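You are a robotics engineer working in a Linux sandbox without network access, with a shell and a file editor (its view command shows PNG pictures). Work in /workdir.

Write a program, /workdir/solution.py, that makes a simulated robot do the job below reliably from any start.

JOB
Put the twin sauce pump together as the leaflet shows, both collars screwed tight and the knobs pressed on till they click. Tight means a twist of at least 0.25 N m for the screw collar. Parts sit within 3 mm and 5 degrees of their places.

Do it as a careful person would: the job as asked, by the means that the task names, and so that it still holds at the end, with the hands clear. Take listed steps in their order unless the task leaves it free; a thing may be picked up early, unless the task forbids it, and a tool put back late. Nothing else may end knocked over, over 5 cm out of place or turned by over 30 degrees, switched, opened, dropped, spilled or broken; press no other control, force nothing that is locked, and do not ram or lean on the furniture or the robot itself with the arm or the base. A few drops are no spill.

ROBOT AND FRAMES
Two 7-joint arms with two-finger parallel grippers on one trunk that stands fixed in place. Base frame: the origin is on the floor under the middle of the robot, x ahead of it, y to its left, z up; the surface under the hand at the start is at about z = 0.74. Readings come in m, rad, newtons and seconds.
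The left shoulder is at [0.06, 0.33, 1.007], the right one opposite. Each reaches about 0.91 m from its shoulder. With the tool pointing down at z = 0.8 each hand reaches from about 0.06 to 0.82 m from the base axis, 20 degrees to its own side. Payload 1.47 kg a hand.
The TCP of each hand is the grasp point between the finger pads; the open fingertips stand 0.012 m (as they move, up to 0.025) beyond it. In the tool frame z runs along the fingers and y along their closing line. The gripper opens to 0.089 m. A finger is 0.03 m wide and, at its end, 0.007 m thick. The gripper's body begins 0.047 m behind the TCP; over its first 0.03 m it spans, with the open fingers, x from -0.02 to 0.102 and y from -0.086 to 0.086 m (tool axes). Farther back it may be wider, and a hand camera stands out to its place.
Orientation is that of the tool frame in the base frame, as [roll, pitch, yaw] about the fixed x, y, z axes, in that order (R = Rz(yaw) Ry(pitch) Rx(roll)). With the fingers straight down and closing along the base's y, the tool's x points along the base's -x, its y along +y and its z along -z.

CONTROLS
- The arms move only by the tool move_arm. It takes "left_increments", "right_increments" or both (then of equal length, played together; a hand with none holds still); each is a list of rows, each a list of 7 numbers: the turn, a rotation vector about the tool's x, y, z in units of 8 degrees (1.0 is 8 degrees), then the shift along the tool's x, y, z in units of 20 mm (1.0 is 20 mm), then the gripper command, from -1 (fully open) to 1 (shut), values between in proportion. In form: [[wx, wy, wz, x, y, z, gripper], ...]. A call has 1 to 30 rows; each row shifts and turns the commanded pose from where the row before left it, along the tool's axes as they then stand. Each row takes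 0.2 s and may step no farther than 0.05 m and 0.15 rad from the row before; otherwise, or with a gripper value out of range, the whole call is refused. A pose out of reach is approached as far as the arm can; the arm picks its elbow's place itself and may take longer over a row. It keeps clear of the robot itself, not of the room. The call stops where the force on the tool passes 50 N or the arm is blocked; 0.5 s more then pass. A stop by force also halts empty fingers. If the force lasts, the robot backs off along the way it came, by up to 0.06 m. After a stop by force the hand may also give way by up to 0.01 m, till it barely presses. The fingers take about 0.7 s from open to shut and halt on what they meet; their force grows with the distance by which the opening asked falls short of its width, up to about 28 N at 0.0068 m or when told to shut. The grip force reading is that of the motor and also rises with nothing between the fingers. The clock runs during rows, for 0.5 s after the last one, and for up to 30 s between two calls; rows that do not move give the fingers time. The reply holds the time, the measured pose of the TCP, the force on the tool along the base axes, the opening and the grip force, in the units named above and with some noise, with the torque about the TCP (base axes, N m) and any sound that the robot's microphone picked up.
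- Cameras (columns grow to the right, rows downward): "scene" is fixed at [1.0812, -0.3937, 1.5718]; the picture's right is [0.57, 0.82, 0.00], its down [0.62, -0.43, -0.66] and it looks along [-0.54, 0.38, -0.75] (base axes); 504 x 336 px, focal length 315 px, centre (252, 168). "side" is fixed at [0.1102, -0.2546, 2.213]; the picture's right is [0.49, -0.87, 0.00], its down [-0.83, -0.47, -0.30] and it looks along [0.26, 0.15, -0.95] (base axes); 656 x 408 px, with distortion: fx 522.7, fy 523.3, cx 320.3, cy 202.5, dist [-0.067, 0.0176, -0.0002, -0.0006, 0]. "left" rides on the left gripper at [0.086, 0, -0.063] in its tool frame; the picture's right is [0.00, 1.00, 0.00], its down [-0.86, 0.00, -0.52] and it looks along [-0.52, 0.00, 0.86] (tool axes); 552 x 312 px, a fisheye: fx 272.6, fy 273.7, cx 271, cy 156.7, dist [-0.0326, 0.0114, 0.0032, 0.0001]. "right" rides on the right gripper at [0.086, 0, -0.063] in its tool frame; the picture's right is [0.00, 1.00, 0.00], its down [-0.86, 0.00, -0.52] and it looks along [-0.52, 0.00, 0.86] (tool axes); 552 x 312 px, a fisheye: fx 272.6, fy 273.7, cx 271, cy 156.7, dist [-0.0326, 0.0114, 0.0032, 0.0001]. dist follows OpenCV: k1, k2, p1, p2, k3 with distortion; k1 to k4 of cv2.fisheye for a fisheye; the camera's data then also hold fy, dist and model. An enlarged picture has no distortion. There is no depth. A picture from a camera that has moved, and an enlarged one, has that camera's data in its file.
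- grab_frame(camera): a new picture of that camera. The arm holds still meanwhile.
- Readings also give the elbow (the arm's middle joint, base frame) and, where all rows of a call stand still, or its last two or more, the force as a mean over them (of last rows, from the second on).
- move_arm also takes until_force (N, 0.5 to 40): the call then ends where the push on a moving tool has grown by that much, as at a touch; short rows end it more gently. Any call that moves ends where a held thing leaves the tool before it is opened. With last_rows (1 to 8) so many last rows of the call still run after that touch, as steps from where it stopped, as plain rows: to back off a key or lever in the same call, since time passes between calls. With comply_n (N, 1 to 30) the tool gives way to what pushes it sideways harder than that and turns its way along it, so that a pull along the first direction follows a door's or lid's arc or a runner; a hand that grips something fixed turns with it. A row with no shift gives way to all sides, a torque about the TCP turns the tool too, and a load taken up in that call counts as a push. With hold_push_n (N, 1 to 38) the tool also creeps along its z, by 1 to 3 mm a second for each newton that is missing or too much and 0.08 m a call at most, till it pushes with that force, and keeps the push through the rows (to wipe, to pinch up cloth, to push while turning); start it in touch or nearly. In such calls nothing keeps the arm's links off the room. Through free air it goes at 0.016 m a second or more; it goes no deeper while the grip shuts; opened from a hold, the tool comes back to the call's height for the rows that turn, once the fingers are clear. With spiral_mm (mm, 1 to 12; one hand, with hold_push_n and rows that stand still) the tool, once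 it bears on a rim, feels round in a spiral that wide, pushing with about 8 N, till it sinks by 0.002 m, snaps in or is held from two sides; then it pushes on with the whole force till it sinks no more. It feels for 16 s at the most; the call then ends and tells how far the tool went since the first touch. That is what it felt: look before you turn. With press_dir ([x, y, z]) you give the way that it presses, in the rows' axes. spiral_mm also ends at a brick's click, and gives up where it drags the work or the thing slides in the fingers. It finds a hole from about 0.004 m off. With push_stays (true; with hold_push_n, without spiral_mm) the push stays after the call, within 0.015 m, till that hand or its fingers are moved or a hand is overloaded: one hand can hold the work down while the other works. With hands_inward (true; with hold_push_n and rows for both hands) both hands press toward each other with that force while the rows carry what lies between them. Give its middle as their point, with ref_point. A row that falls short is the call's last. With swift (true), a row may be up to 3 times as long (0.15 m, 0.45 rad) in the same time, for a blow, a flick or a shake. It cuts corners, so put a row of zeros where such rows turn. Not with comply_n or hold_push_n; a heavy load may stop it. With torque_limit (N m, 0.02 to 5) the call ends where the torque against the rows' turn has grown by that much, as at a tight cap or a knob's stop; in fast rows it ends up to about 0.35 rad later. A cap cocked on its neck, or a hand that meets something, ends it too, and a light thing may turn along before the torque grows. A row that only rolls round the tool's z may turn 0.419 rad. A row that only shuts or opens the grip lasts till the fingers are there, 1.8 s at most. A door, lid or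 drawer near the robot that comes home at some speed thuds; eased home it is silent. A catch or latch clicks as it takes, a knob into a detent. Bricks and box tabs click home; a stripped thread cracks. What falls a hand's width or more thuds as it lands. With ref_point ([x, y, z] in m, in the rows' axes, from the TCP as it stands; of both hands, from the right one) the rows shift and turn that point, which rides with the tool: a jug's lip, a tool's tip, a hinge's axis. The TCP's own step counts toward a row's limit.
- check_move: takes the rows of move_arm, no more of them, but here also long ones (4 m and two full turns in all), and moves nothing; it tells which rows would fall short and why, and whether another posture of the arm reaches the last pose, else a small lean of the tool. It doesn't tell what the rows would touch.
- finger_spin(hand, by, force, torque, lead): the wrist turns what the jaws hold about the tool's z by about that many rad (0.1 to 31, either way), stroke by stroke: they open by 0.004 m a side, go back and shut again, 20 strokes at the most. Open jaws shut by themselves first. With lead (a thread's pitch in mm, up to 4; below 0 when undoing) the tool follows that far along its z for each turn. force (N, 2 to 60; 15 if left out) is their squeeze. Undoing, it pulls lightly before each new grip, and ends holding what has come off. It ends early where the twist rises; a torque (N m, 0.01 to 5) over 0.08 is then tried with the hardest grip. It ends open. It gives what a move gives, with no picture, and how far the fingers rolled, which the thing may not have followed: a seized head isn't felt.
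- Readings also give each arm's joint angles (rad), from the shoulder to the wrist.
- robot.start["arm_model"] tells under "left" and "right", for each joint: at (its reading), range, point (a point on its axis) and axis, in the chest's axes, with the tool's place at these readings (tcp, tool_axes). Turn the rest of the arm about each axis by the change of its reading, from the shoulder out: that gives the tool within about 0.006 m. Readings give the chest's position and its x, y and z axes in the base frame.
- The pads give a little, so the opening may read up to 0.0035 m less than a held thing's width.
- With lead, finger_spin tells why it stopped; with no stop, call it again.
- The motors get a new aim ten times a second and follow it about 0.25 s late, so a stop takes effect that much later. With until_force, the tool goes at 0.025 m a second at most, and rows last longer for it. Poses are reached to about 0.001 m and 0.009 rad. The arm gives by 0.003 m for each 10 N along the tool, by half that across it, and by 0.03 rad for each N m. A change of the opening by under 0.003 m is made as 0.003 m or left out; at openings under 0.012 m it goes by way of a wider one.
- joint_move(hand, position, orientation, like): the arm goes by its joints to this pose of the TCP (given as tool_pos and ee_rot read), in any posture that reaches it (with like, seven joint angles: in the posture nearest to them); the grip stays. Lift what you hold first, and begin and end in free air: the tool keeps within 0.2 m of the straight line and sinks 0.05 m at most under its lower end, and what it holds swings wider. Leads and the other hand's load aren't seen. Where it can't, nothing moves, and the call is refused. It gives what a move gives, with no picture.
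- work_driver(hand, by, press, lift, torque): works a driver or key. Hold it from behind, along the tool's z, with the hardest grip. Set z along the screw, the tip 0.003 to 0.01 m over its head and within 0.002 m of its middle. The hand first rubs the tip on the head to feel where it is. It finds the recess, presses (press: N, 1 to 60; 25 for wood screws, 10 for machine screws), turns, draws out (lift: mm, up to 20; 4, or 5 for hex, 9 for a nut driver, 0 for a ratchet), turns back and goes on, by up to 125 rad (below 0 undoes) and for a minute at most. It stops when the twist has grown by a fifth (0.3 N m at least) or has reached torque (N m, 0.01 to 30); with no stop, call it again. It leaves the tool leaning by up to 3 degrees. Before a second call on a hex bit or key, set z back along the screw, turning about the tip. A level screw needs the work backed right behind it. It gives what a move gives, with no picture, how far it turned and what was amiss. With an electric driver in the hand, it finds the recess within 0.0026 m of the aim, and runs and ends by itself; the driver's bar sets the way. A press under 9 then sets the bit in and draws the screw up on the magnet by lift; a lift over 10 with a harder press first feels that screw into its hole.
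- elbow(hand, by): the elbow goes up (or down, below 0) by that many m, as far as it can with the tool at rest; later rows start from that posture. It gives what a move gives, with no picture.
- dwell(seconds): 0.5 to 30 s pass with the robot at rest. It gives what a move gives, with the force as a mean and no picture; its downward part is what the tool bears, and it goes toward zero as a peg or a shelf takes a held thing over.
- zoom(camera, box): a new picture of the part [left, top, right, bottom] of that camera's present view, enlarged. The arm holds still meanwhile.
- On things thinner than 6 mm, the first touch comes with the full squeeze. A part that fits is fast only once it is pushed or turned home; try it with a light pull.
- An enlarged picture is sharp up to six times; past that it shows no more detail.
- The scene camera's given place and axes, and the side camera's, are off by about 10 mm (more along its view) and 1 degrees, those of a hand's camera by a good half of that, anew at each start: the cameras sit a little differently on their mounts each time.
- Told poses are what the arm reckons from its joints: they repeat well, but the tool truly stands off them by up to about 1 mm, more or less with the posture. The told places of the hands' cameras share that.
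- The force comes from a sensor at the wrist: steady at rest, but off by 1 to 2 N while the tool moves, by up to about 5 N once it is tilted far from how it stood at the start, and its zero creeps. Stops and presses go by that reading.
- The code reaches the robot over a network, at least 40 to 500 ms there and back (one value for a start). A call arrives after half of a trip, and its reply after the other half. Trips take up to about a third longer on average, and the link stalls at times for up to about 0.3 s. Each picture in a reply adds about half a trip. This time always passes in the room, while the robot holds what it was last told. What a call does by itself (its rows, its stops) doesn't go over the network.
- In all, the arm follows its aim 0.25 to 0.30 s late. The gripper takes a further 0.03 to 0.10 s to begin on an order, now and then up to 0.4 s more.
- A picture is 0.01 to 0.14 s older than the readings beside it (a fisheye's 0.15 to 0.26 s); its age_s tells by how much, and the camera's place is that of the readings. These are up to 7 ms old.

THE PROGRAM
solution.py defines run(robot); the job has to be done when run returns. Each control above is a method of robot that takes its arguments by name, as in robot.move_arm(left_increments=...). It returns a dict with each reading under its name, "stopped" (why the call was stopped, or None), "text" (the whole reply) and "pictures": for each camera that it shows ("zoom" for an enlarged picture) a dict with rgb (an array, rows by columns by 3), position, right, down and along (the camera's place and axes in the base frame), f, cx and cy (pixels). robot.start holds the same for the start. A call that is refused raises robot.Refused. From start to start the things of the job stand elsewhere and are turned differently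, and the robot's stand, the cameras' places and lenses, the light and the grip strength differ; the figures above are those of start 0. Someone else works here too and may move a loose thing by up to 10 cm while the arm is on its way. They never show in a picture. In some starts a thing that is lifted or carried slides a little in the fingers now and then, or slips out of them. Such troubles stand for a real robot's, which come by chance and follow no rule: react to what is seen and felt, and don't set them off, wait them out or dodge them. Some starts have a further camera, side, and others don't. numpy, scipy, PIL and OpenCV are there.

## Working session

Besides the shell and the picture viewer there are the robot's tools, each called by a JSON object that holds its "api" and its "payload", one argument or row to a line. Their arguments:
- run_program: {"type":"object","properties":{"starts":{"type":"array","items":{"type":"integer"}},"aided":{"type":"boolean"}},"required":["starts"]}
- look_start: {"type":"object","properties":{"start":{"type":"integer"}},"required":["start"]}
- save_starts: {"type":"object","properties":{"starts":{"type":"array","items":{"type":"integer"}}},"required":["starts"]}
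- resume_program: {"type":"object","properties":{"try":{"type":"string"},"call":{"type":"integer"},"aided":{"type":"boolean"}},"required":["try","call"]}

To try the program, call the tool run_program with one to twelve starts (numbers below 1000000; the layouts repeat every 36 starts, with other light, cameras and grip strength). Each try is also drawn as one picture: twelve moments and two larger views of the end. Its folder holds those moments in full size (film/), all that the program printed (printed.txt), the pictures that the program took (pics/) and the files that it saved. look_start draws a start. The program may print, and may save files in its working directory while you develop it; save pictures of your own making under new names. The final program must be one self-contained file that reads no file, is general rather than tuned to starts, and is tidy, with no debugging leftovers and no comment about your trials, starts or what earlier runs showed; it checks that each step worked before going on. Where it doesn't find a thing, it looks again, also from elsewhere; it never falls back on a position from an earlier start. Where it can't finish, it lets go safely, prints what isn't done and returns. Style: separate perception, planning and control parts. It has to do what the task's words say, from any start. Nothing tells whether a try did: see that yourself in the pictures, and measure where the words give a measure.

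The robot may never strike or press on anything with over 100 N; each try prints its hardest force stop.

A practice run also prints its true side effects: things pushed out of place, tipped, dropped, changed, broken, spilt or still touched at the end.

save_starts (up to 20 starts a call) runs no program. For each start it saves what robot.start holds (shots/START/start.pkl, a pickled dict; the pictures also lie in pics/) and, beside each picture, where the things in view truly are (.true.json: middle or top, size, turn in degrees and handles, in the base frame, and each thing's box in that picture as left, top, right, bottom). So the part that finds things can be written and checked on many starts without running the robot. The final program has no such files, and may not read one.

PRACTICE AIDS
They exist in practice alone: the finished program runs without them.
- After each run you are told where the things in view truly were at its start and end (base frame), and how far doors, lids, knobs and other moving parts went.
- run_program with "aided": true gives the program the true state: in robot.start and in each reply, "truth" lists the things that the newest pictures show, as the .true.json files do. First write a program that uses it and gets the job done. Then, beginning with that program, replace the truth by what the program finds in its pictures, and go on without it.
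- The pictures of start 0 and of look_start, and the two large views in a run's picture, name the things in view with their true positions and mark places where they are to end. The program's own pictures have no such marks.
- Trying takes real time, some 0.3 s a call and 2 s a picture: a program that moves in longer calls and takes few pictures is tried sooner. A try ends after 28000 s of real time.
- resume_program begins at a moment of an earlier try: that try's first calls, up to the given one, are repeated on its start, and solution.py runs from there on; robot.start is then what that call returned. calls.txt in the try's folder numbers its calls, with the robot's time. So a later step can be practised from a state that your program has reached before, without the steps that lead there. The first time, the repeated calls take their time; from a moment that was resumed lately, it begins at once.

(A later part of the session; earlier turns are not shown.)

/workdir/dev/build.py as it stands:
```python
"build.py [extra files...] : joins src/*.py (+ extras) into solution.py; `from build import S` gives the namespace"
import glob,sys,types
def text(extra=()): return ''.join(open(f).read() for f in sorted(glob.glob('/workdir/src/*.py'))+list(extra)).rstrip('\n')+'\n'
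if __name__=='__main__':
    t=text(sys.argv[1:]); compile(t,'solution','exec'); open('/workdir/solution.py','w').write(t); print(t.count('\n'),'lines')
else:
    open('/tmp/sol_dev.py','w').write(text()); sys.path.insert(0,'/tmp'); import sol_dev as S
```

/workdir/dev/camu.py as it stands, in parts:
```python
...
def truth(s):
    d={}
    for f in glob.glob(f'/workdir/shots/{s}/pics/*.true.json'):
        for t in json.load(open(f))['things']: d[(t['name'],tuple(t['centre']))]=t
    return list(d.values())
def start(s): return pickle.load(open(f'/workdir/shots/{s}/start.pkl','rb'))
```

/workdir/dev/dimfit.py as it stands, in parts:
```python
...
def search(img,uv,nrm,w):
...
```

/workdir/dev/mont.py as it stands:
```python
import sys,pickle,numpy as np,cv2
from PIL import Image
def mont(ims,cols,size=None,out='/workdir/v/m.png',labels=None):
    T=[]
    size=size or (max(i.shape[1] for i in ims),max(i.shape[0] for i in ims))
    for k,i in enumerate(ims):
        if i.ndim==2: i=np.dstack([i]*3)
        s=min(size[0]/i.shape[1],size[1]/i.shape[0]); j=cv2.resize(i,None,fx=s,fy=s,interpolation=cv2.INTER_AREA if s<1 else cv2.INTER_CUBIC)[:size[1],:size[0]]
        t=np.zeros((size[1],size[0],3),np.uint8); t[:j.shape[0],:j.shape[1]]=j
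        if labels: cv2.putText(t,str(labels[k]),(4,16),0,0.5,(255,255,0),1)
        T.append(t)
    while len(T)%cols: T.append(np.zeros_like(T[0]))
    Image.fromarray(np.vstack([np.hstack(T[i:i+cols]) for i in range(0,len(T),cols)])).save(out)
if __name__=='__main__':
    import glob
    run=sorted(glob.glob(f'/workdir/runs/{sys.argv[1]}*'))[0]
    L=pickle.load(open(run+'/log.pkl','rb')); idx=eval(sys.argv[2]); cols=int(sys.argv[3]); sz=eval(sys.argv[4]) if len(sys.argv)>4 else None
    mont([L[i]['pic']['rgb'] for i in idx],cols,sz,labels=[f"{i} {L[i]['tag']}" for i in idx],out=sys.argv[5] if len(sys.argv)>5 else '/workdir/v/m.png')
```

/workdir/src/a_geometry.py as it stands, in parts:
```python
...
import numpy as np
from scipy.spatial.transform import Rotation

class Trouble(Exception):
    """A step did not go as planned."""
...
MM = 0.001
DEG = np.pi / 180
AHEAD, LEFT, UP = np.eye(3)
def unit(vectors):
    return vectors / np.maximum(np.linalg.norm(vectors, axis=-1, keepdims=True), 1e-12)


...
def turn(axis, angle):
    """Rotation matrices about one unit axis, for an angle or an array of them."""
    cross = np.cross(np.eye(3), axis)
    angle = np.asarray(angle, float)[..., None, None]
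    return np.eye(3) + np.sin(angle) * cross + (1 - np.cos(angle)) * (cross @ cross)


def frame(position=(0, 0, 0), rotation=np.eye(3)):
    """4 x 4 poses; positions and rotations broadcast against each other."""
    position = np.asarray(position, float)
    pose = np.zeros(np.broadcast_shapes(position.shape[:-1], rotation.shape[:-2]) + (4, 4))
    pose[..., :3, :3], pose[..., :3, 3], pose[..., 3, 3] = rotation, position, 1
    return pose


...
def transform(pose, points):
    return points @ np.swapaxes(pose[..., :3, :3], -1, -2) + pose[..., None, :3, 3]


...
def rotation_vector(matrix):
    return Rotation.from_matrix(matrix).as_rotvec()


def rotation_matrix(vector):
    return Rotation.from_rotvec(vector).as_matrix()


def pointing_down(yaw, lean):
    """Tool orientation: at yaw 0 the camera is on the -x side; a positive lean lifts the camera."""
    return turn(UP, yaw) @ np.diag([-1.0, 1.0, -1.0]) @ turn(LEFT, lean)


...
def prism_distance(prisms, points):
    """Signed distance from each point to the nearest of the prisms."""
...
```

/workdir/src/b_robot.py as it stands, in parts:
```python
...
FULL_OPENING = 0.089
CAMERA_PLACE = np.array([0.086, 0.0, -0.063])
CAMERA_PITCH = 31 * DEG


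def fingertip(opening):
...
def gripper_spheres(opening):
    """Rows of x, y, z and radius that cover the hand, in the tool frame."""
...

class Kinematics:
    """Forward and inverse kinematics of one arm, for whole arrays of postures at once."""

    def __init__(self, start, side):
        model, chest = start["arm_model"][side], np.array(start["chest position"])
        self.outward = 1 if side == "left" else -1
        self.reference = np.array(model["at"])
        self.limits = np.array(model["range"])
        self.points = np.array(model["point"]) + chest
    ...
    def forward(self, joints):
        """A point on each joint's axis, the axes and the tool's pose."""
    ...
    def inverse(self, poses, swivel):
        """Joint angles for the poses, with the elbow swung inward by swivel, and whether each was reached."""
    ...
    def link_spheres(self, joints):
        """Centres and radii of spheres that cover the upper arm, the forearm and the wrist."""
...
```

View /workdir/v/m.png

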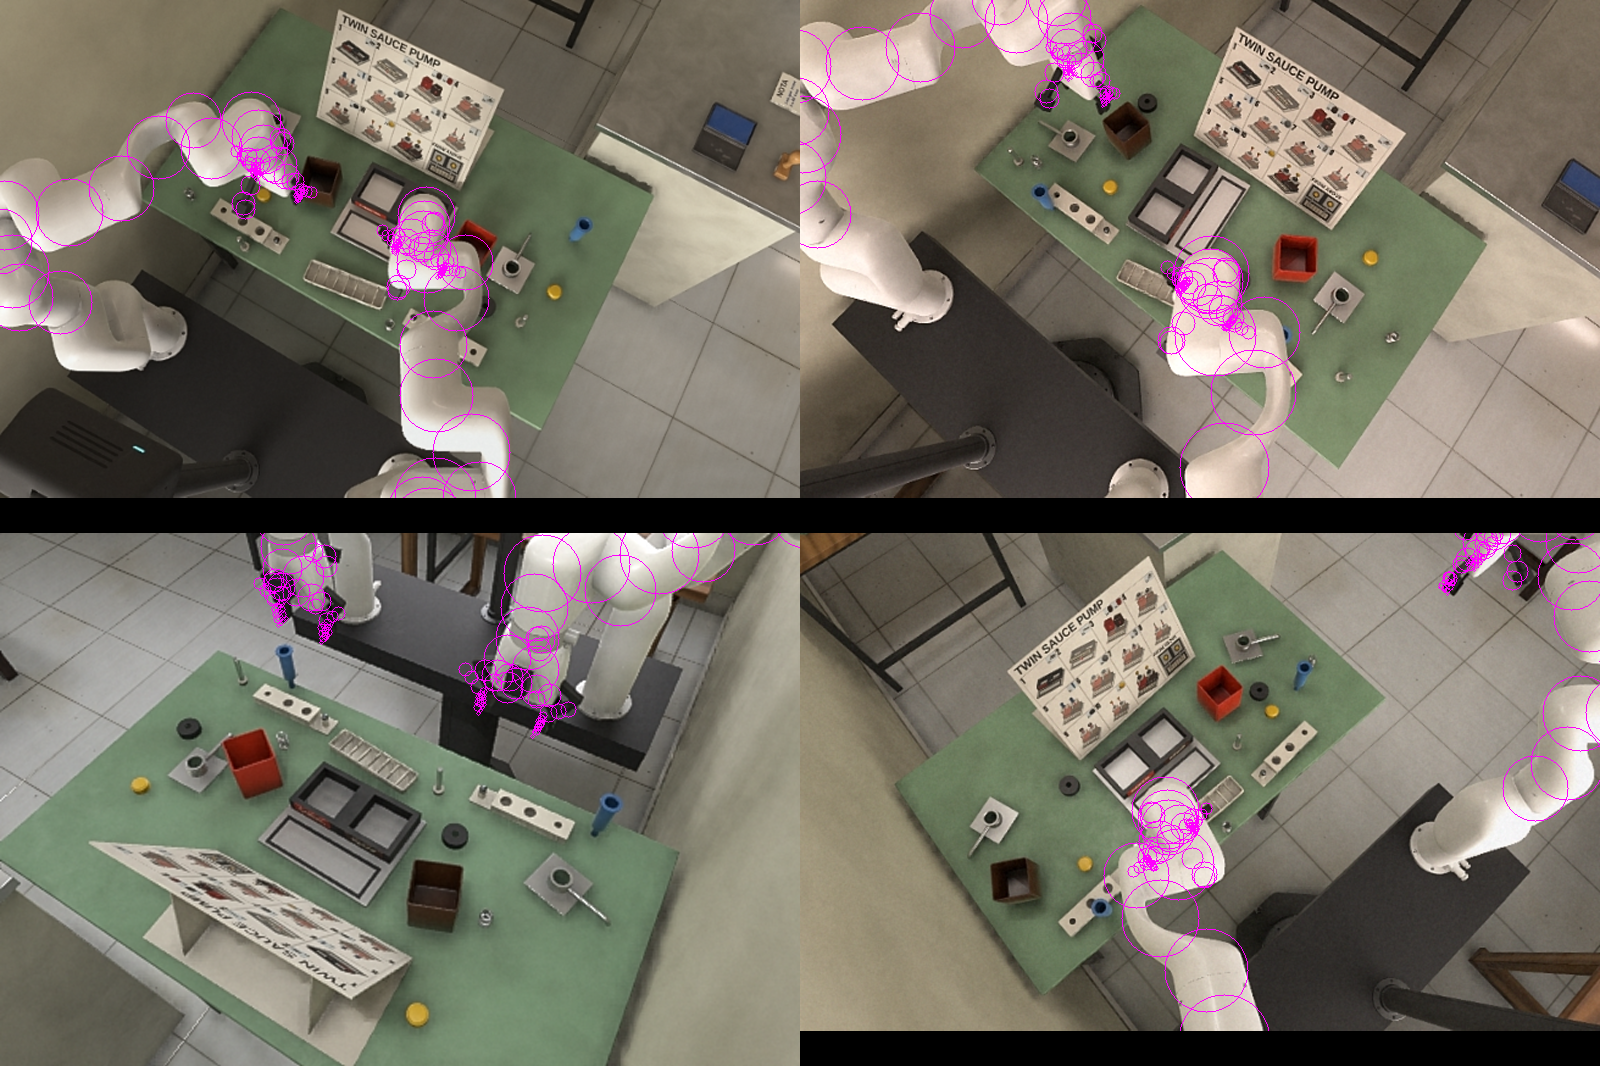

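```bash
cd /workdir/src && cat > d_picture.py <<'E'
# ======================================================================================
# Perception: pictures
# ======================================================================================

class Camera:
    """A hand camera: its lens, and how it truly sits on its mount."""

    def __init__(self, data):
        self.focal = np.array([data["f"], data["fy"]])
        self.centre = np.array([data["cx"], data["cy"]])
        self.distortion = np.array(data["dist"])
        self.size = np.array(data["rgb"].shape[1::-1])
        self.mount = np.eye(4)

    def pixels(self, local):
        """Where points, given in the camera's axes, fall in the fisheye frame."""
        off_axis = np.hypot(local[..., 0], local[..., 1])
        angle = np.arctan2(off_axis, local[..., 2])
        bent = angle * np.polyval([*self.distortion[::-1], 1], angle ** 2)
        return self.centre + self.focal * local[..., :2] * (bent / np.maximum(off_axis, 1e-9))[..., None]

    def zoom_box(self, hand, target, radius):
        """The box whose enlargement shows everything within radius of the target."""
        local = transform(np.linalg.inv(hand @ CAMERA_POSE), np.array([target]))[0]
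        half = np.array([1, 0.2]) * max(np.arctan(radius / np.linalg.norm(local)) * self.focal[0], 46)
        middle = np.clip(self.pixels(local), half, self.size - half)
        return [int(round(edge)) for edge in (*(middle - half), *(middle + half))]


class Picture:
    """One picture, with the camera's pose and a mask of what the robot itself does not hide."""

    def __init__(self, data, camera, robot_spheres):
        self.camera, self.fisheye = camera, data.get("model") == "fisheye"
        self.rgb = cv2.GaussianBlur(data["rgb"].astype(np.float32), (0, 0), 0.7)
        self.focal, self.centre = data["f"], np.array([data["cx"], data["cy"]])
        axes = np.array([data["right"], data["down"], data["along"]]).T
        self.told = frame(data["position"], Rotation.from_matrix(axes).as_matrix())
        self.free = np.zeros(self.rgb.shape[:2], np.float32)
        self.free[3:-3, 3:-3] = 1
        self.hide(robot_spheres)

    @property
    def pose(self):
        return self.told @ self.camera.mount

    @property
    def eye(self):
        return self.pose[:3, 3]

    def project(self, points, pose=None):
        pose = self.pose if pose is None else pose
        local = (points - pose[:3, 3]) @ pose[:3, :3]
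        if self.fisheye:
            return self.camera.pixels(local) - 0.5
        return self.centre - 0.5 + self.focal * local[..., :2] / np.maximum(local[..., 2:], 1e-3)

    def hide(self, spheres):
        for *centre, radius in spheres:
            ray = centre - self.eye
            if ray @ self.pose[:3, 2] > 1.5 * radius:
                outline = self.project(centre + (radius + 2 * MM) * ring_round(ray, 12))
                cv2.fillConvexPoly(self.free, np.round(outline).astype(np.int32), 0)


def ring_round(axis, count):
    """Unit vectors at right angles to the axis."""
    first = unit(np.cross(axis, np.eye(3)[np.abs(axis).argmin()]))
    angles = np.linspace(0, 2 * np.pi, count, endpoint=False)[:, None]
    return np.cos(angles) * first + np.sin(angles) * np.cross(unit(axis), first)


def sample(image, pixels):
    """The image's values at an array of pixel positions; zero outside it."""
    flat = np.asarray(pixels, np.float32).reshape(-1, pixels.shape[-2], 2)
    return cv2.remap(image, flat, None, cv2.INTER_LINEAR).reshape(pixels.shape[:-1] + image.shape[2:])


def greenness(rgb):
    return (rgb[..., 1] - np.maximum(rgb[..., 0], rgb[..., 2])) / (rgb[..., 1] + 10)


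def find_table(pictures, height):
    """The least and greatest x and y of the green table top, as far as the pictures show it."""
    xs, ys = np.arange(0.1, 1.2, 4 * MM), np.arange(-0.9, 0.9, 4 * MM)
    grid = np.stack(np.meshgrid(xs, ys, [height], indexing="ij"), -1)[:, :, 0]
    green = np.zeros(grid.shape[:2], bool)
    for picture in pictures:
        pixels = picture.project(grid)
        level = greenness(sample(picture.rgb, pixels)) * (sample(picture.free, pixels) > 0.99)
        green |= level > 0.6 * np.percentile(level[level > 0], 75)
    green = cv2.morphologyEx(green.astype(np.uint8), cv2.MORPH_OPEN, np.ones((3, 3))) > 0
    rows, columns = green.sum(1) > 60, green.sum(0) > 40
    return np.array([[xs[rows].min(), ys[columns].min()], [xs[rows].max(), ys[columns].max()]])


E
python3 - <<'E'
import re
p='/workdir/src/b_robot.py'; t=open(p).read()
t=t.replace('''CAMERA_PLACE = np.array([0.086, 0.0, -0.063])
CAMERA_PITCH = 31 * DEG
''','''CAMERA_PITCH = 31 * DEG
CAMERA_POSE = frame((0.086, 0.0, -0.063), turn(LEFT, -CAMERA_PITCH) @ turn(UP, 90 * DEG))
''')
t=t.replace('''class Kinematics:''','''def place_spheres(spheres, pose):
    return np.c_[transform(pose, spheres[:, :3]), spheres[:, 3]]


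class Kinematics:''')
open(p,'w').write(t)
p='/workdir/src/a_geometry.py'; t=open(p).read()
t=t.replace("from scipy.spatial.transform","from scipy.sparse.csgraph import dijkstra\nfrom scipy.spatial.transform")
open(p,'w').write(t)
E
cat > h_motion.py <<'E'
# ======================================================================================
# Planning: postures, routes and viewpoints
# ======================================================================================

SWIVELS = np.array([0.0, 0.35, 0.7, 1.0, -0.35])
LINK_MARGIN = 15 * MM
TRAVEL_MARGIN = 20 * MM


class Space:
    """The room as one arm meets it: prisms for what stands there, spheres for the other arm."""

    def __init__(self, kinematics, prisms, other_arm):
        self.kinematics, self.prisms, self.other_arm = kinematics, prisms, other_arm

    def clearance(self, centres, radii):
        low, high = centres.reshape(-1, 3).min(0), centres.reshape(-1, 3).max(0)
        reach = self.prisms[:, 3:6].sum(1, keepdims=True) + 0.12
        near = ((self.prisms[:, :2] + reach > low[:2]) & (self.prisms[:, :2] - reach < high[:2])).all(1)
        return (prism_distance(self.prisms[near & (self.prisms[:, 6] > low[2] - 0.12)], centres) - radii).min(-1)

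    def gap_to_other_arm(self, centres, radii):
        big, others = radii > 0.015, self.other_arm[self.other_arm[:, 3] > 0.01]
        apart = np.linalg.norm(centres[..., big, None, :] - others[:, :3], axis=-1)
        return (apart - others[:, 3] - radii[big, None]).min((-1, -2)) - 0.02

    def hand_clearance(self, poses, spheres):
        return self.clearance(transform(poses, spheres[:, :3]), spheres[:, 3])

    def arm_clearance(self, joints):
        links = self.kinematics.link_spheres(joints)
        return np.minimum(self.clearance(*links), self.gap_to_other_arm(*links))

    def postures(self, paths):
        """For short paths of poses, one a row: the best joint angles along each, and their cost."""
        count, length = paths.shape[:2]
        joints, cost = np.zeros((count, length, 7)), np.full(count, np.inf)
        stretch = self.kinematics.stretch(paths).min(1)
        within = np.flatnonzero(stretch > 8 * MM)
        for swivel in SWIVELS:
            within = within[cost[within] > 0.4 * abs(swivel)]
            if not len(within):
                break
            tried, reached = self.kinematics.inverse(paths[within].reshape(-1, 4, 4), swivel)
            tried = tried.reshape(-1, length, 7)
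            gap, slack = self.arm_clearance(tried).min(1), self.kinematics.slack(tried).min(1)
            smooth = np.abs(np.diff(tried, axis=1)).max((1, 2), initial=0) < 1.5
            price = 0.4 * abs(swivel) + 2 * shortfall(gap, 0.07) ** 2 + shortfall(slack, 0.35)
            better = reached.reshape(-1, length).all(1) & smooth & (gap > LINK_MARGIN) & (price < cost[within])
            joints[within[better]], cost[within[better]] = tried[better], price[better]
        return joints, cost + shortfall(stretch, 0.035)

    def travel_clearance(self, joints, spheres):
        poses = self.kinematics.forward(joints)[2]
        hand = transform(poses, spheres[:, :3]), spheres[:, 3]
        return np.minimum.reduce([self.clearance(*hand), self.gap_to_other_arm(*hand), self.arm_clearance(joints)])

    def is_free(self, first, last, spheres):
        """Whether the joints can go evenly from one posture to the other."""
        joints = np.linspace(first, last, 8 + int(np.abs(last - first).max() / 0.06))
        places = self.kinematics.forward(joints)[2][:, :3, 3]
        detour = np.linalg.norm(places - np.linspace(places[0], places[-1], len(places)), axis=1).max()
        if detour > 0.16 or places[:, 2].min() < places[[0, -1], 2].min() - 0.04:
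            return False
        gaps = self.travel_clearance(joints, spheres)
        return gaps.min() > min(TRAVEL_MARGIN, gaps[[0, -1]].min() - 2 * MM)

    def route(self, first, last, spheres):
        """Postures that lead from the first to the last through free air."""
        if self.is_free(first, last, spheres):
            return [last]
        nodes = np.vstack([first, last, self.waypoints(first, last, spheres)])
        lengths = np.linalg.norm((nodes[:, None] - nodes) * [1, 1, 1, 1, 0.5, 0.5, 0.2], axis=-1) + 0.3
        checked = set()
        for _ in range(400):
            distance, towards = dijkstra(lengths, indices=1, return_predecessors=True)
            if np.isinf(distance[0]):
                break
            chain = [0]
            while chain[-1] != 1:
                chain.append(towards[chain[-1]])
            for a, b in zip(chain, chain[1:]):
                if (a, b) not in checked and not self.is_free(nodes[a], nodes[b], spheres):
                    lengths[a, b] = lengths[b, a] = 0
                    break
                checked.add((a, b))
            else:
                return list(nodes[chain[1:]])
        raise Trouble("no free route for the arm")

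    def waypoints(self, first, last, spheres):
        """Free postures above both ends of a route, drawn in toward the shoulder by various amounts."""
        poses = []
        for end in self.kinematics.forward(np.array([first, last]))[2]:
            inward = unit((self.kinematics.shoulder + (0.2, -0.15 * self.kinematics.outward, 0) - end[:3, 3]) * (1, 1, 0))
            for rise, pull, spin in itertools.product((0.03, 0.08, 0.16, 0.26), (0, 0.06, 0.16), (0, -1.5, 1.5)):
                poses.append(frame(end[:3, 3] + rise * UP + pull * inward, turn(UP, spin) @ end[:3, :3]))
        joints, cost = self.postures(np.array(poses)[:, None])
        joints = joints[np.isfinite(cost), 0]
        return joints[self.travel_clearance(joints, spheres) > TRAVEL_MARGIN] if len(joints) else joints

    def viewpoint(self, target, yaw, lean, distance):
        """The posture nearest to the wished one from which the camera sees the target, past open fingers."""
        changes = np.array(list(itertools.product(np.arange(-60, 61, 15), (-8, 0, 8, 16, 24), (0.8, 0.9, 1, 1.2))))
        rotations = pointing_down(yaw + changes[:, 0] * DEG, lean + changes[:, 1] * DEG)
        sight = CAMERA_POSE[:3, 3] + distance * changes[:, 2:] * (turn(LEFT, 10 * DEG - CAMERA_PITCH) @ UP)
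        poses = frame(target - (rotations @ sight[..., None])[..., 0], rotations)
        joints, cost = self.postures(poses[:, None])
        cost += np.abs(changes - (0, 0, 1)) @ (1 / 40, 1 / 20, 4)
        cost[self.travel_clearance(joints[:, 0], gripper_spheres(FULL_OPENING)) < TRAVEL_MARGIN] = np.inf
        return joints[cost.argmin(), 0] if np.isfinite(cost.min()) else None


def shortfall(value, wanted):
    """0 where the value is at least the wanted one, rising to 1 as it falls to zero."""
    return np.clip(1 - value / wanted, 0, 1)


E
cat > k_control.py <<'E'
# ======================================================================================
# Control
# ======================================================================================

class Link:
    """The connection to the robot; it keeps the newest readings."""

    def __init__(self, robot):
        self.robot, self.readings = robot, dict(robot.start)

    def call(self, control, **arguments):
        try:
            reply = getattr(self.robot, control)(**arguments)
        except self.robot.Refused as refusal:
            raise Trouble(f"{control} was refused: {refusal}") from refusal
        self.readings.update(reply)
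        return reply


class Arm:
    """One arm with its gripper and camera. Rows are relative, so the commanded pose is tracked here."""

    def __init__(self, link, side):
        self.link, self.side = link, side
        self.kinematics = Kinematics(link.readings, side)
        self.camera = Camera(link.readings["pictures"][side])
        self.aim = self.pose
        self.asked_opening = self.opening

    def reading(self, name):
        return np.array(self.link.readings[f"{self.side}_{name}"], float)

    @property
    def pose(self):
        return frame(self.reading("tool_pos"), Rotation.from_euler("xyz", self.reading("ee_rot")).as_matrix())

    @property
    def joints(self):
        return self.reading("joint angles")

    @property
    def opening(self):
        return float(self.reading("opening"))

    def spheres(self):
        return np.vstack([np.column_stack(self.kinematics.link_spheres(self.joints)),
                          place_spheres(gripper_spheres(self.opening), self.pose)])

    def row(self, start, end):
        step = np.linalg.inv(start) @ end
        grip = np.clip(1 - 2 * self.asked_opening / FULL_OPENING, -1, 1)
        return [*map(float, rotation_vector(step[:3, :3]) / (8 * DEG)), *map(float, step[:3, 3] / 0.02), float(grip)]

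    def follow(self, poses, **options):
        """Moves through the poses, one a row, and returns the last reply; a stop ends the move."""
        for first in range(0, len(poses), 30):
            path = [self.aim, *poses[first:first + 30]]
            rows = [self.row(start, end) for start, end in zip(path, path[1:])]
            reply = self.link.call("move_arm", **{f"{self.side}_increments": rows}, **options)
            self.aim = self.pose if reply["stopped"] or "hold_push_n" in options else path[-1]
            if reply["stopped"]:
                break
        return reply

    def move(self, target, step=0.02, **options):
        """Moves in a straight line, by at most step a row."""
        shift = target[:3, 3] - self.aim[:3, 3]
        rotation = rotation_vector(self.aim[:3, :3].T @ target[:3, :3])
        count = int(max(np.linalg.norm(shift) / step, np.linalg.norm(rotation) / 0.1)) + 1
        parts = np.arange(1, count + 1)[:, None] / count
        return self.follow(frame(self.aim[:3, 3] + parts * shift, self.aim[:3, :3] @ rotation_matrix(parts * rotation)), **options)

    def set_opening(self, opening):
        self.asked_opening = opening
        return self.follow([self.aim])

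    def swing(self, joints):
        """Goes by the joints to a posture."""
        pose = self.kinematics.forward(joints)[2]
        angles = Rotation.from_matrix(pose[:3, :3]).as_euler("xyz")
        reply = self.link.call("joint_move", hand=self.side, position=pose[:3, 3].tolist(),
                               orientation=angles.tolist(), like=joints.tolist())
        self.aim = self.pose if reply["stopped"] else pose
        return reply

    def photograph(self, target, radius, hidden_by):
        reply = self.link.call("zoom", camera=self.side, box=self.camera.zoom_box(self.pose, target, radius))
        return Picture(reply["pictures"]["zoom"], self.camera, hidden_by)

    def rest(self, seconds=0.5):
        return self.link.call("dwell", seconds=seconds)


E
cd ../dev; cat > t2.py <<'E'
from build import S
from camu import *
from mont import mont
class R:
    def __init__(s,n): s.start=start(n)
for s in range(36):
    L=S.Link(R(s)); A=[S.Arm(L,h) for h in('left','right')]; sp=np.vstack([a.spheres() for a in A])
    P=[S.Picture(L.readings['pictures'][a.side],a.camera,sp) for a in A]
    if s==0: print(np.round(np.linalg.inv(A[0].pose@S.CAMERA_POSE)@P[0].told,4)); mont([(p.rgb*(.5+.5*p.free[...,None])+60*(1-p.free[...,None])).astype(np.uint8) for p in P],2)
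    T=S.find_table(P,.74); print(s,T.round(3).ravel(),(T[1]-T[0]).round(3),'elbow gap',round(T[1,1]-(A[0].spheres()[:,1]+A[0].spheres()[:,3]).max(),3))
E
python3 t2.py
```

```text
[[ 1.0e+00 -1.9e-03 -1.3e-03 -0.0e+00]
 [ 1.9e-03  1.0e+00  3.0e-04  1.0e-04]
 [ 1.3e-03 -3.0e-04  1.0e+00 -7.0e-04]
 [ 0.0e+00  0.0e+00  0.0e+00  1.0e+00]]
0 [ 0.312 -0.544  0.96   0.576] [0.648 1.12 ] elbow gap 0.109
1 [ 0.308 -0.588  0.96   0.524] [0.652 1.112] elbow gap 0.045
2 [ 0.36  -0.58   1.004  0.516] [0.644 1.096] elbow gap 0.061
3 [ 0.308 -0.624  0.976  0.532] [0.668 1.156] elbow gap 0.091
4 [ 0.364 -0.52   1.008  0.588] [0.644 1.108] elbow gap 0.031
5 [ 0.36  -0.64   1.012  0.492] [0.652 1.132] elbow gap 0.043
6 [ 0.304 -0.54   0.968  0.596] [0.664 1.136] elbow gap 0.116
7 [ 0.308 -0.524  0.948  0.58 ] [0.64  1.104] elbow gap 0.068
8 [ 0.312 -0.584  0.956  0.528] [0.644 1.112] elbow gap 0.048
9 [ 0.412 -0.54   1.016  0.58 ] [0.604 1.12 ] elbow gap 0.125
10 [ 0.364 -0.64   1.02   0.484] [0.656 1.124] elbow gap 0.071
11 [ 0.348 -0.628  1.004  0.476] [0.656 1.104] elbow gap 0.044
12 [ 0.356 -0.636  1.008  0.496] [0.652 1.132] elbow gap 0.043
13 [ 0.36  -0.588  1.04   0.568] [0.68  1.156] elbow gap 0.16
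14 [ 0.36  -0.572  0.98   0.532] [0.62  1.104] elbow gap 0.073
15 [ 0.412 -0.628  1.056  0.476] [0.644 1.104] elbow gap 0.031
16 [ 0.288 -0.596  0.912  0.544] [0.624 1.14 ] elbow gap 0.114
17 [ 0.312 -0.64   0.98   0.516] [0.668 1.156] elbow gap 0.135
18 [ 0.3   -0.652  0.956  0.484] [0.656 1.136] elbow gap 0.026
19 [ 0.408 -0.648  1.072  0.5  ] [0.664 1.148] elbow gap 0.06
20 [ 0.3   -0.628  0.964  0.5  ] [0.664 1.128] elbow gap 0.04
21 [ 0.348 -0.636  1.024  0.504] [0.676 1.14 ] elbow gap 0.049
22 [ 0.404 -0.528  1.02   0.576] [0.616 1.104] elbow gap 0.12
23 [ 0.32  -0.592  0.96   0.532] [0.64  1.124] elbow gap 0.072
24 [ 0.36  -0.62   0.996  0.496] [0.636 1.116] elbow gap 0.09
25 [ 0.276 -0.588  0.912  0.552] [0.636 1.14 ] elbow gap 0.105
26 [ 0.304 -0.644  0.964  0.488] [0.66  1.132] elbow gap 0.059
27 [ 0.352 -0.644  1.032  0.496] [0.68 1.14] elbow gap 0.028
28 [ 0.4   -0.628  1.048  0.48 ] [0.648 1.108] elbow gap 0.037
29 [ 0.26  -0.576  0.916  0.564] [0.656 1.14 ] elbow gap 0.118
30 [ 0.36  -0.576  1.056  0.636] [0.696 1.212] elbow gap 0.077
31 [ 0.36  -0.476  1.02   0.656] [0.66  1.132] elbow gap 0.164
32 [ 0.312 -0.632  0.956  0.488] [0.644 1.12 ] elbow gap 0.038
33 [ 0.356 -0.648  1.024  0.508] [0.668 1.156] elbow gap 0.042
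34 [ 0.356 -0.592  1.012  0.52 ] [0.656 1.112] elbow gap 0.066
35 [ 0.356 -0.556  1.024  0.596] [0.668 1.152] elbow gap 0.152
```

View /workdir/v/m.png

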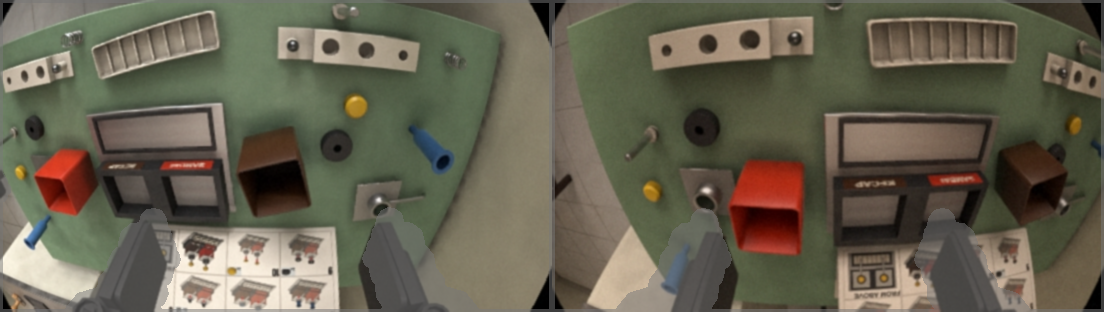

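```bash
cd /workdir/dev; cat > c1.py <<'E'
import pickle,sys,os,re,time
sys.path.insert(0,'/workdir/dev')
def run(robot):
    import camu
    n=int(re.search(r'start(\d+)',os.getcwd()).group(1))
    stand=np.array([t['centre'] for t in camu.truth(n%36) if 'stand' in t['name']][0])
    link=Link(robot); A={h:Arm(link,h) for h in('left','right')}; log=[]
    sp=lambda:np.vstack([a.spheres() for a in A.values()])
    T=find_table([Picture(link.readings['pictures'][h],A[h].camera,sp()) for h in A],.74)
    mid=T.mean(0); half=(T[1]-T[0])/2
    prisms=np.array([[*mid,0,*half,0,.87],[.5,T[1,1]-.02+1,0,2,1,0,3],[T[1,0],mid[1],0,.22,.28,0,1.0]])
    def space(a): return Space(a.kinematics,prisms,A['left' if a.side=='right' else 'right'].spheres())
    def go(a,q):
        t=time.time(); r=space(a).route(a.joints,q,gripper_spheres(.089)); t=time.time()-t
        for w in r:
            rep=a.swing(w); print('  swing',len(r),round(t,2),rep['clock'],rep['stopped'],np.abs(a.joints-w).max().round(3),((a.pose-a.aim)[:3,3]*1000).round(1))
    def park(a):
        o=a.kinematics.outward
        P=frame((.30,o*.27 if o>0 else -.36,1.18),pointing_down(o*np.array([90,120,150])*DEG,0)); q,c=space(a).postures(P[:,None]); go(a,q[c.argmin(),0])
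    def shot(a,target,radius,tag):
        r=link.call('zoom',camera=a.side,box=a.camera.zoom_box(a.pose,target,radius)); log.append(dict(side=a.side,tag=tag,data=r['pictures']['zoom'],spheres=sp(),hand=a.pose,joints=a.joints))
    park(A['right'])
    for a in A.values():
        o=a.kinematics.outward; C=np.array([mid[0]-.05,mid[1]+o*.28,.76])
        for yaw,lean in((-35,0),(40,0),(120,0),(190,15)):
            q=space(a).viewpoint(C,o*yaw*DEG,lean*DEG,.48)
            if q is None: print('no view',a.side,yaw); continue
            go(a,q); a.rest(); shot(a,C,.34,'wide'); print(a.side,yaw,lean,(a.pose@CAMERA_POSE)[:3,3].round(2))
        for yaw,lean,d in((200,10,.42),(270,0,.30),(170,25,.26),(90,-10,.26),(20,0,.32)):
            q=space(a).viewpoint(stand,o*yaw*DEG,lean*DEG,d)
            if q is None: print('no view',a.side,yaw); continue
            go(a,q); a.rest(); shot(a,stand,.15,'stand'); print(a.side,yaw,lean,(a.pose@CAMERA_POSE)[:3,3].round(2))
        park(a)
    pickle.dump(dict(log=log,start={k:v for k,v in robot.start.items()}),open('log.pkl','wb'))
E
python3 build.py c1.py
```

```text
554 lines
```

{"api": "run_program", "payload": {
  "starts": [0,28],
  "aided": true
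}}

```text
start 0: the program ran to its end; ended at 113 s after 57 calls; force stops 0; side effects: none; picture: runs/012_start0/film.png
truly, at the start (base frame, m): pump stand middle [0.576, -0.006, 0.762], turned -88.0 degrees; drip tray middle [0.377, 0.013, 0.749], turned -82.0 degrees; red tub middle [0.592, -0.203, 0.787], turned -93.0 degrees; spout lid middle [0.652, 0.417, 0.756], turned -174.0 degrees; pump barrel middle [0.507, 0.419, 0.794], turned 127.0 degrees; valve ball middle [0.385, 0.211, 0.768], turned -90.0 degrees; spring middle [0.379, 0.467, 0.758], turned -167.0 degrees; plunger middle [0.335, 0.274, 0.777], turned 161.0 degrees; brown tub middle [0.558, 0.19, 0.787], turned -74.0 degrees; spout lid middle [0.638, -0.31, 0.756], turned 89.0 degrees; pump barrel middle [0.753, -0.405, 0.794], turned -5.0 degrees; valve ball middle [0.385, -0.166, 0.768], turned -90.0 degrees; spring middle [0.344, -0.126, 0.758], turned -46.0 degrees; plunger middle [0.503, -0.386, 0.777], turned 109.0 degrees; screw collar middle [0.539, 0.287, 0.748], turned -9.0 degrees; push knob middle [0.471, 0.308, 0.749], turned 17.0 degrees
truly, at the end (base frame, m): pump stand middle [0.576, -0.006, 0.762], turned -88.0 degrees; drip tray middle [0.377, 0.013, 0.749], turned -82.0 degrees; red tub middle [0.592, -0.203, 0.787], turned -93.0 degrees; spout lid middle [0.652, 0.417, 0.756], turned -174.0 degrees; pump barrel middle [0.507, 0.419, 0.794], turned 127.0 degrees; valve ball middle [0.385, 0.211, 0.768], turned -90.0 degrees; spring middle [0.379, 0.467, 0.758], turned -167.0 degrees; plunger middle [0.335, 0.274, 0.777], turned 161.0 degrees; brown tub middle [0.558, 0.19, 0.787], turned -74.0 degrees; spout lid middle [0.638, -0.31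, 0.756], turned 89.0 degrees; pump barrel middle [0.753, -0.405, 0.794], turned -5.0 degrees; valve ball middle [0.385, -0.166, 0.768], turned -90.0 degrees; spring middle [0.344, -0.126, 0.758], turned -46.0 degrees; plunger middle [0.503, -0.386, 0.777], turned 109.0 degrees; screw collar middle [0.539, 0.287, 0.748], turned -9.0 degrees; push knob middle [0.471, 0.308, 0.749], turned 17.0 degrees
  swing 1 0.0 2.5 None 0.024 [-0.4 -0.2  0.2]
  swing 1 0.01 9.7 None 0.096 [ 0.4 -0.2 -0.2]
left -35 0 [0.45 0.39 1.21]
  swing 1 0.01 18.7 None 0.007 [ 0.3 -0.1  0.3]
left 40 0 [0.45 0.19 1.21]
  swing 1 0.01 23.8 None 0.013 [ 0.3 -0.3  0.2]
left 120 0 [0.66 0.16 1.16]
  swing 1 0.01 28.7 None 0.087 [-0.3 -0.   0. ]
left 190 15 [0.64 0.3  1.24]
  swing 1 0.0 33.0 None 0.011 [-0.1 -0.9  0.4]
left 200 10 [0.65 0.02 1.17]
  swing 1 0.0 38.0 None 0.048 [ 0.4  0.3 -0.2]
left 270 0 [0.58 0.1  1.04]
  swing 1 0.0 43.0 None 0.102 [-0.5 -0.1  0.3]
left 170 25 [ 0.56 -0.    1.02]
  swing 1 0.0 48.5 None 0.025 [ 0.3 -0.3  0.3]
left 90 -10 [ 0.58 -0.14  0.98]
  swing 1 0.01 53.5 None 0.027 [-0.3  0.1 -0. ]
left 20 0 [ 0.47 -0.05  1.06]
  swing 1 0.0 58.4 None 0.022 [-0.2  0.4 -0.1]
  swing 1 0.01 64.5 None 0.073 [ 0.2 -0.1 -0.4]
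right -35 0 [ 0.45 -0.36  1.21]
  swing 1 0.01 73.3 None 0.169 [0.2 0.4 0.2]
right 40 0 [ 0.45 -0.15  1.21]
  swing 1 0.0 78.5 None 0.063 [-0.1  0.2 -0. ]
right 120 0 [ 0.66 -0.13  1.16]
  swing 1 0.0 83.3 None 0.05 [ 0.1 -0.4  0.2]
right 190 15 [ 0.64 -0.27  1.24]
  swing 1 0.0 87.8 None 0.021 [-0.3  0.7 -0.5]
right 200 10 [ 0.65 -0.03  1.17]
  swing 1 0.01 92.7 None 0.045 [0.4 0.2 0. ]
right 270 0 [ 0.58 -0.11  1.04]
  swing 1 0.01 97.8 None 0.098 [-0.5  0.3 -0.2]
right 170 25 [ 0.56 -0.01  1.02]
  swing 1 0.01 103.3 None 0.017 [-0.1  0.1 -0.4]
right 90 -10 [0.58 0.13 0.98]
  swing 1 0.01 108.4 None 0.021 [ 0.  -0.1  0.5]
right 20 0 [0.47 0.03 1.06]
  swing 1 0.01 113.1 None 0.026 [-0.1 -0.4  0.3]

start 28: the program ran to its end; ended at 95 s after 57 calls; force stops 0; side effects: none; picture: runs/012_start28/film.png
truly, at the start (base frame, m): pump stand middle [0.687, -0.074, 0.762], turned -94.0 degrees; drip tray middle [0.503, -0.027, 0.749], turned -104.0 degrees; red tub middle [0.71, -0.307, 0.787], turned 171.0 degrees; spout lid middle [0.613, 0.333, 0.756], turned -68.0 degrees; pump barrel middle [0.659, 0.216, 0.794], turned -73.0 degrees; valve ball middle [0.485, 0.111, 0.768], turned -90.0 degrees; spring middle [0.433, 0.167, 0.758], turned -115.0 degrees; plunger middle [0.441, 0.22, 0.777], turned 5.0 degrees; brown tub middle [0.702, 0.127, 0.787], turned -5.0 degrees; spout lid middle [0.512, -0.542, 0.756], turned 88.0 degrees; pump barrel middle [0.617, -0.312, 0.794], turned 51.0 degrees; valve ball middle [0.473, -0.291, 0.768], turned -95.0 degrees; spring middle [0.482, -0.203, 0.758], turned 124.0 degrees; plunger middle [0.532, -0.234, 0.777], turned 6.0 degrees; screw collar middle [0.565, 0.179, 0.748], turned 15.0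 degrees; push knob middle [0.769, 0.227, 0.749], turned -162.0 degrees
truly, at the end (base frame, m): pump stand middle [0.687, -0.074, 0.762], turned -94.0 degrees; drip tray middle [0.503, -0.027, 0.749], turned -104.0 degrees; red tub middle [0.71, -0.307, 0.787], turned 171.0 degrees; spout lid middle [0.613, 0.333, 0.756], turned -68.0 degrees; pump barrel middle [0.659, 0.216, 0.794], turned -73.0 degrees; valve ball middle [0.485, 0.111, 0.768], turned -90.0 degrees; spring middle [0.433, 0.167, 0.758], turned -115.0 degrees; plunger middle [0.441, 0.22, 0.777], turned 5.0 degrees; brown tub middle [0.702, 0.127, 0.787], turned -5.0 degrees; spout lid middle [0.512, -0.542, 0.756], turned 88.0 degrees; pump barrel middle [0.617, -0.312, 0.794], turned 51.0 degrees; valve ball middle [0.473, -0.291, 0.768], turned -95.0 degrees; spring middle [0.482, -0.203, 0.758], turned 124.0 degrees; plunger middle [0.532, -0.234, 0.777], turned 6.0 degrees; screw collar middle [0.565, 0.179, 0.748], turned 15.0 degrees; push knob middle [0.769, 0.227, 0.749], turned -162.0 degrees
  swing 1 0.01 2.7 None 0.024 [ 0.1 -0.  -0.4]
  swing 1 0.01 9.3 None 0.051 [0.1 0.3 0.2]
left -35 0 [0.53 0.31 1.21]
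  swing 1 0.01 17.0 None 0.058 [ 0.   0.  -0.2]
left 40 0 [0.56 0.11 1.16]
  swing 1 0.0 20.7 None 0.022 [0.2 0.6 0.3]
left 120 0 [0.69 0.17 1.24]
  swing 1 0.0 24.9 None 0.006 [-0.3  0.5 -0.3]
left 190 15 [0.72 0.22 1.24]
  swing 1 0.0 27.9 None 0.005 [-0.4  0.2 -0.2]
left 200 10 [ 0.65 -0.08  1.18]
  swing 1 0.0 32.2 None 0.031 [-0.   0.7 -0.8]
left 270 0 [0.61 0.05 1.02]
  swing 1 0.01 36.8 None 0.028 [-0.2 -0.1  0.2]
left 170 25 [ 0.67 -0.07  1.02]
  swing 1 0.01 41.0 None 0.018 [ 0.4  0.4 -0. ]
left 90 -10 [ 0.7  -0.1   1.02]
  swing 1 0.0 45.4 None 0.013 [-0.3 -0.   0.2]
left 20 0 [ 0.53 -0.05  1.04]
  swing 1 0.01 49.4 None 0.024 [-0.1  0.   0.5]
  swing 1 0.01 55.0 None 0.051 [-0.1 -0.4  0.4]
right -35 0 [ 0.53 -0.45  1.21]
  swing 1 0.01 62.8 None 0.077 [-0.1 -0.1  0.1]
right 40 0 [ 0.54 -0.24  1.21]
  swing 1 0.0 66.8 None 0.021 [ 0.1 -0.3 -0.1]
right 120 0 [ 0.7  -0.32  1.24]
  swing 1 0.0 70.4 None 0.028 [-0.1  0.2 -0.6]
right 190 15 [ 0.72 -0.36  1.24]
  swing 1 0.01 74.4 None 0.005 [ 0.1 -1.   0.4]
right 200 10 [ 0.71 -0.08  1.18]
  swing 1 0.0 78.1 None 0.016 [ 0.4 -1.6  0.1]
right 270 0 [ 0.69 -0.22  1.02]
  swing 1 0.01 82.8 None 0.026 [ 0.2 -0.   0.5]
right 170 25 [ 0.67 -0.08  1.02]
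  swing 1 0.01 87.2 None 0.051 [0.1 0.1 0. ]
right 90 -10 [ 0.69 -0.01  1.01]
  swing 1 0.01 91.0 None 0.028 [-0.1  0.1  0.2]
right 20 0 [ 0.58 -0.03  1.06]
  swing 1 0.0 94.9 None 0.016 [-0.3 -0.1 -0.2]
```

```bash
cd /workdir/dev; python3 -c "
import pickle
from mont import mont
L=pickle.load(open('../runs/012_start28/log.pkl','rb'))['log']
I=[0,1,2,3,9,10,11,12,4,5,6,7]
mont([L[i]['data']['rgb'] for i in I],4,(400,400),labels=[f'{i} {L[i][\"data\"][\"f\"]}' for i in I])
"
```

```text
(no output)
```

View /workdir/v/m.png

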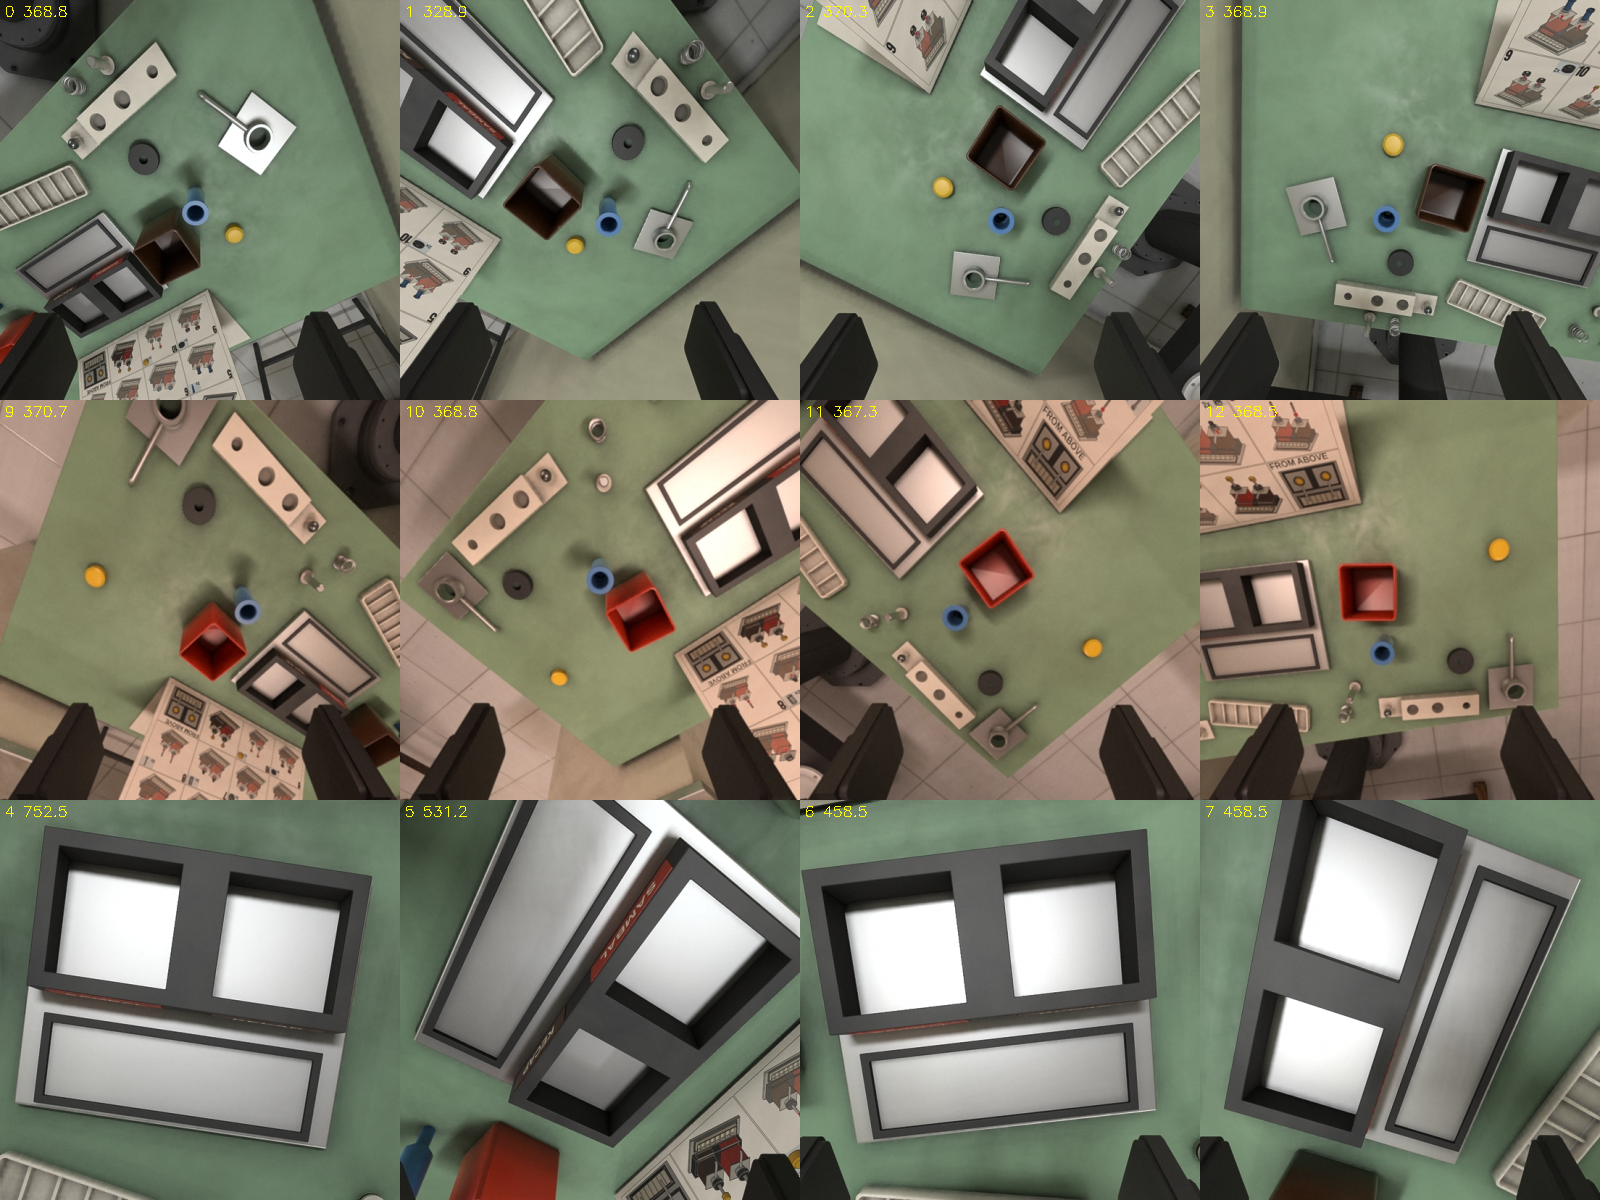

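```bash
cd /workdir/dev; python3 - <<'E'
t=open('c1.py').read()
import re
t=t.replace("; print('  swing',len(r),round(t,2),rep['clock'],rep['stopped'],np.abs(a.joints-w).max().round(3),((a.pose-a.aim)[:3,3]*1000).round(1))","")
t=t.replace("; print(a.side,yaw,lean,(a.pose@CAMERA_POSE)[:3,3].round(2))","")
open('c1.py','w').write(t)
E
python3 build.py c1.py
```

```text
554 lines
```

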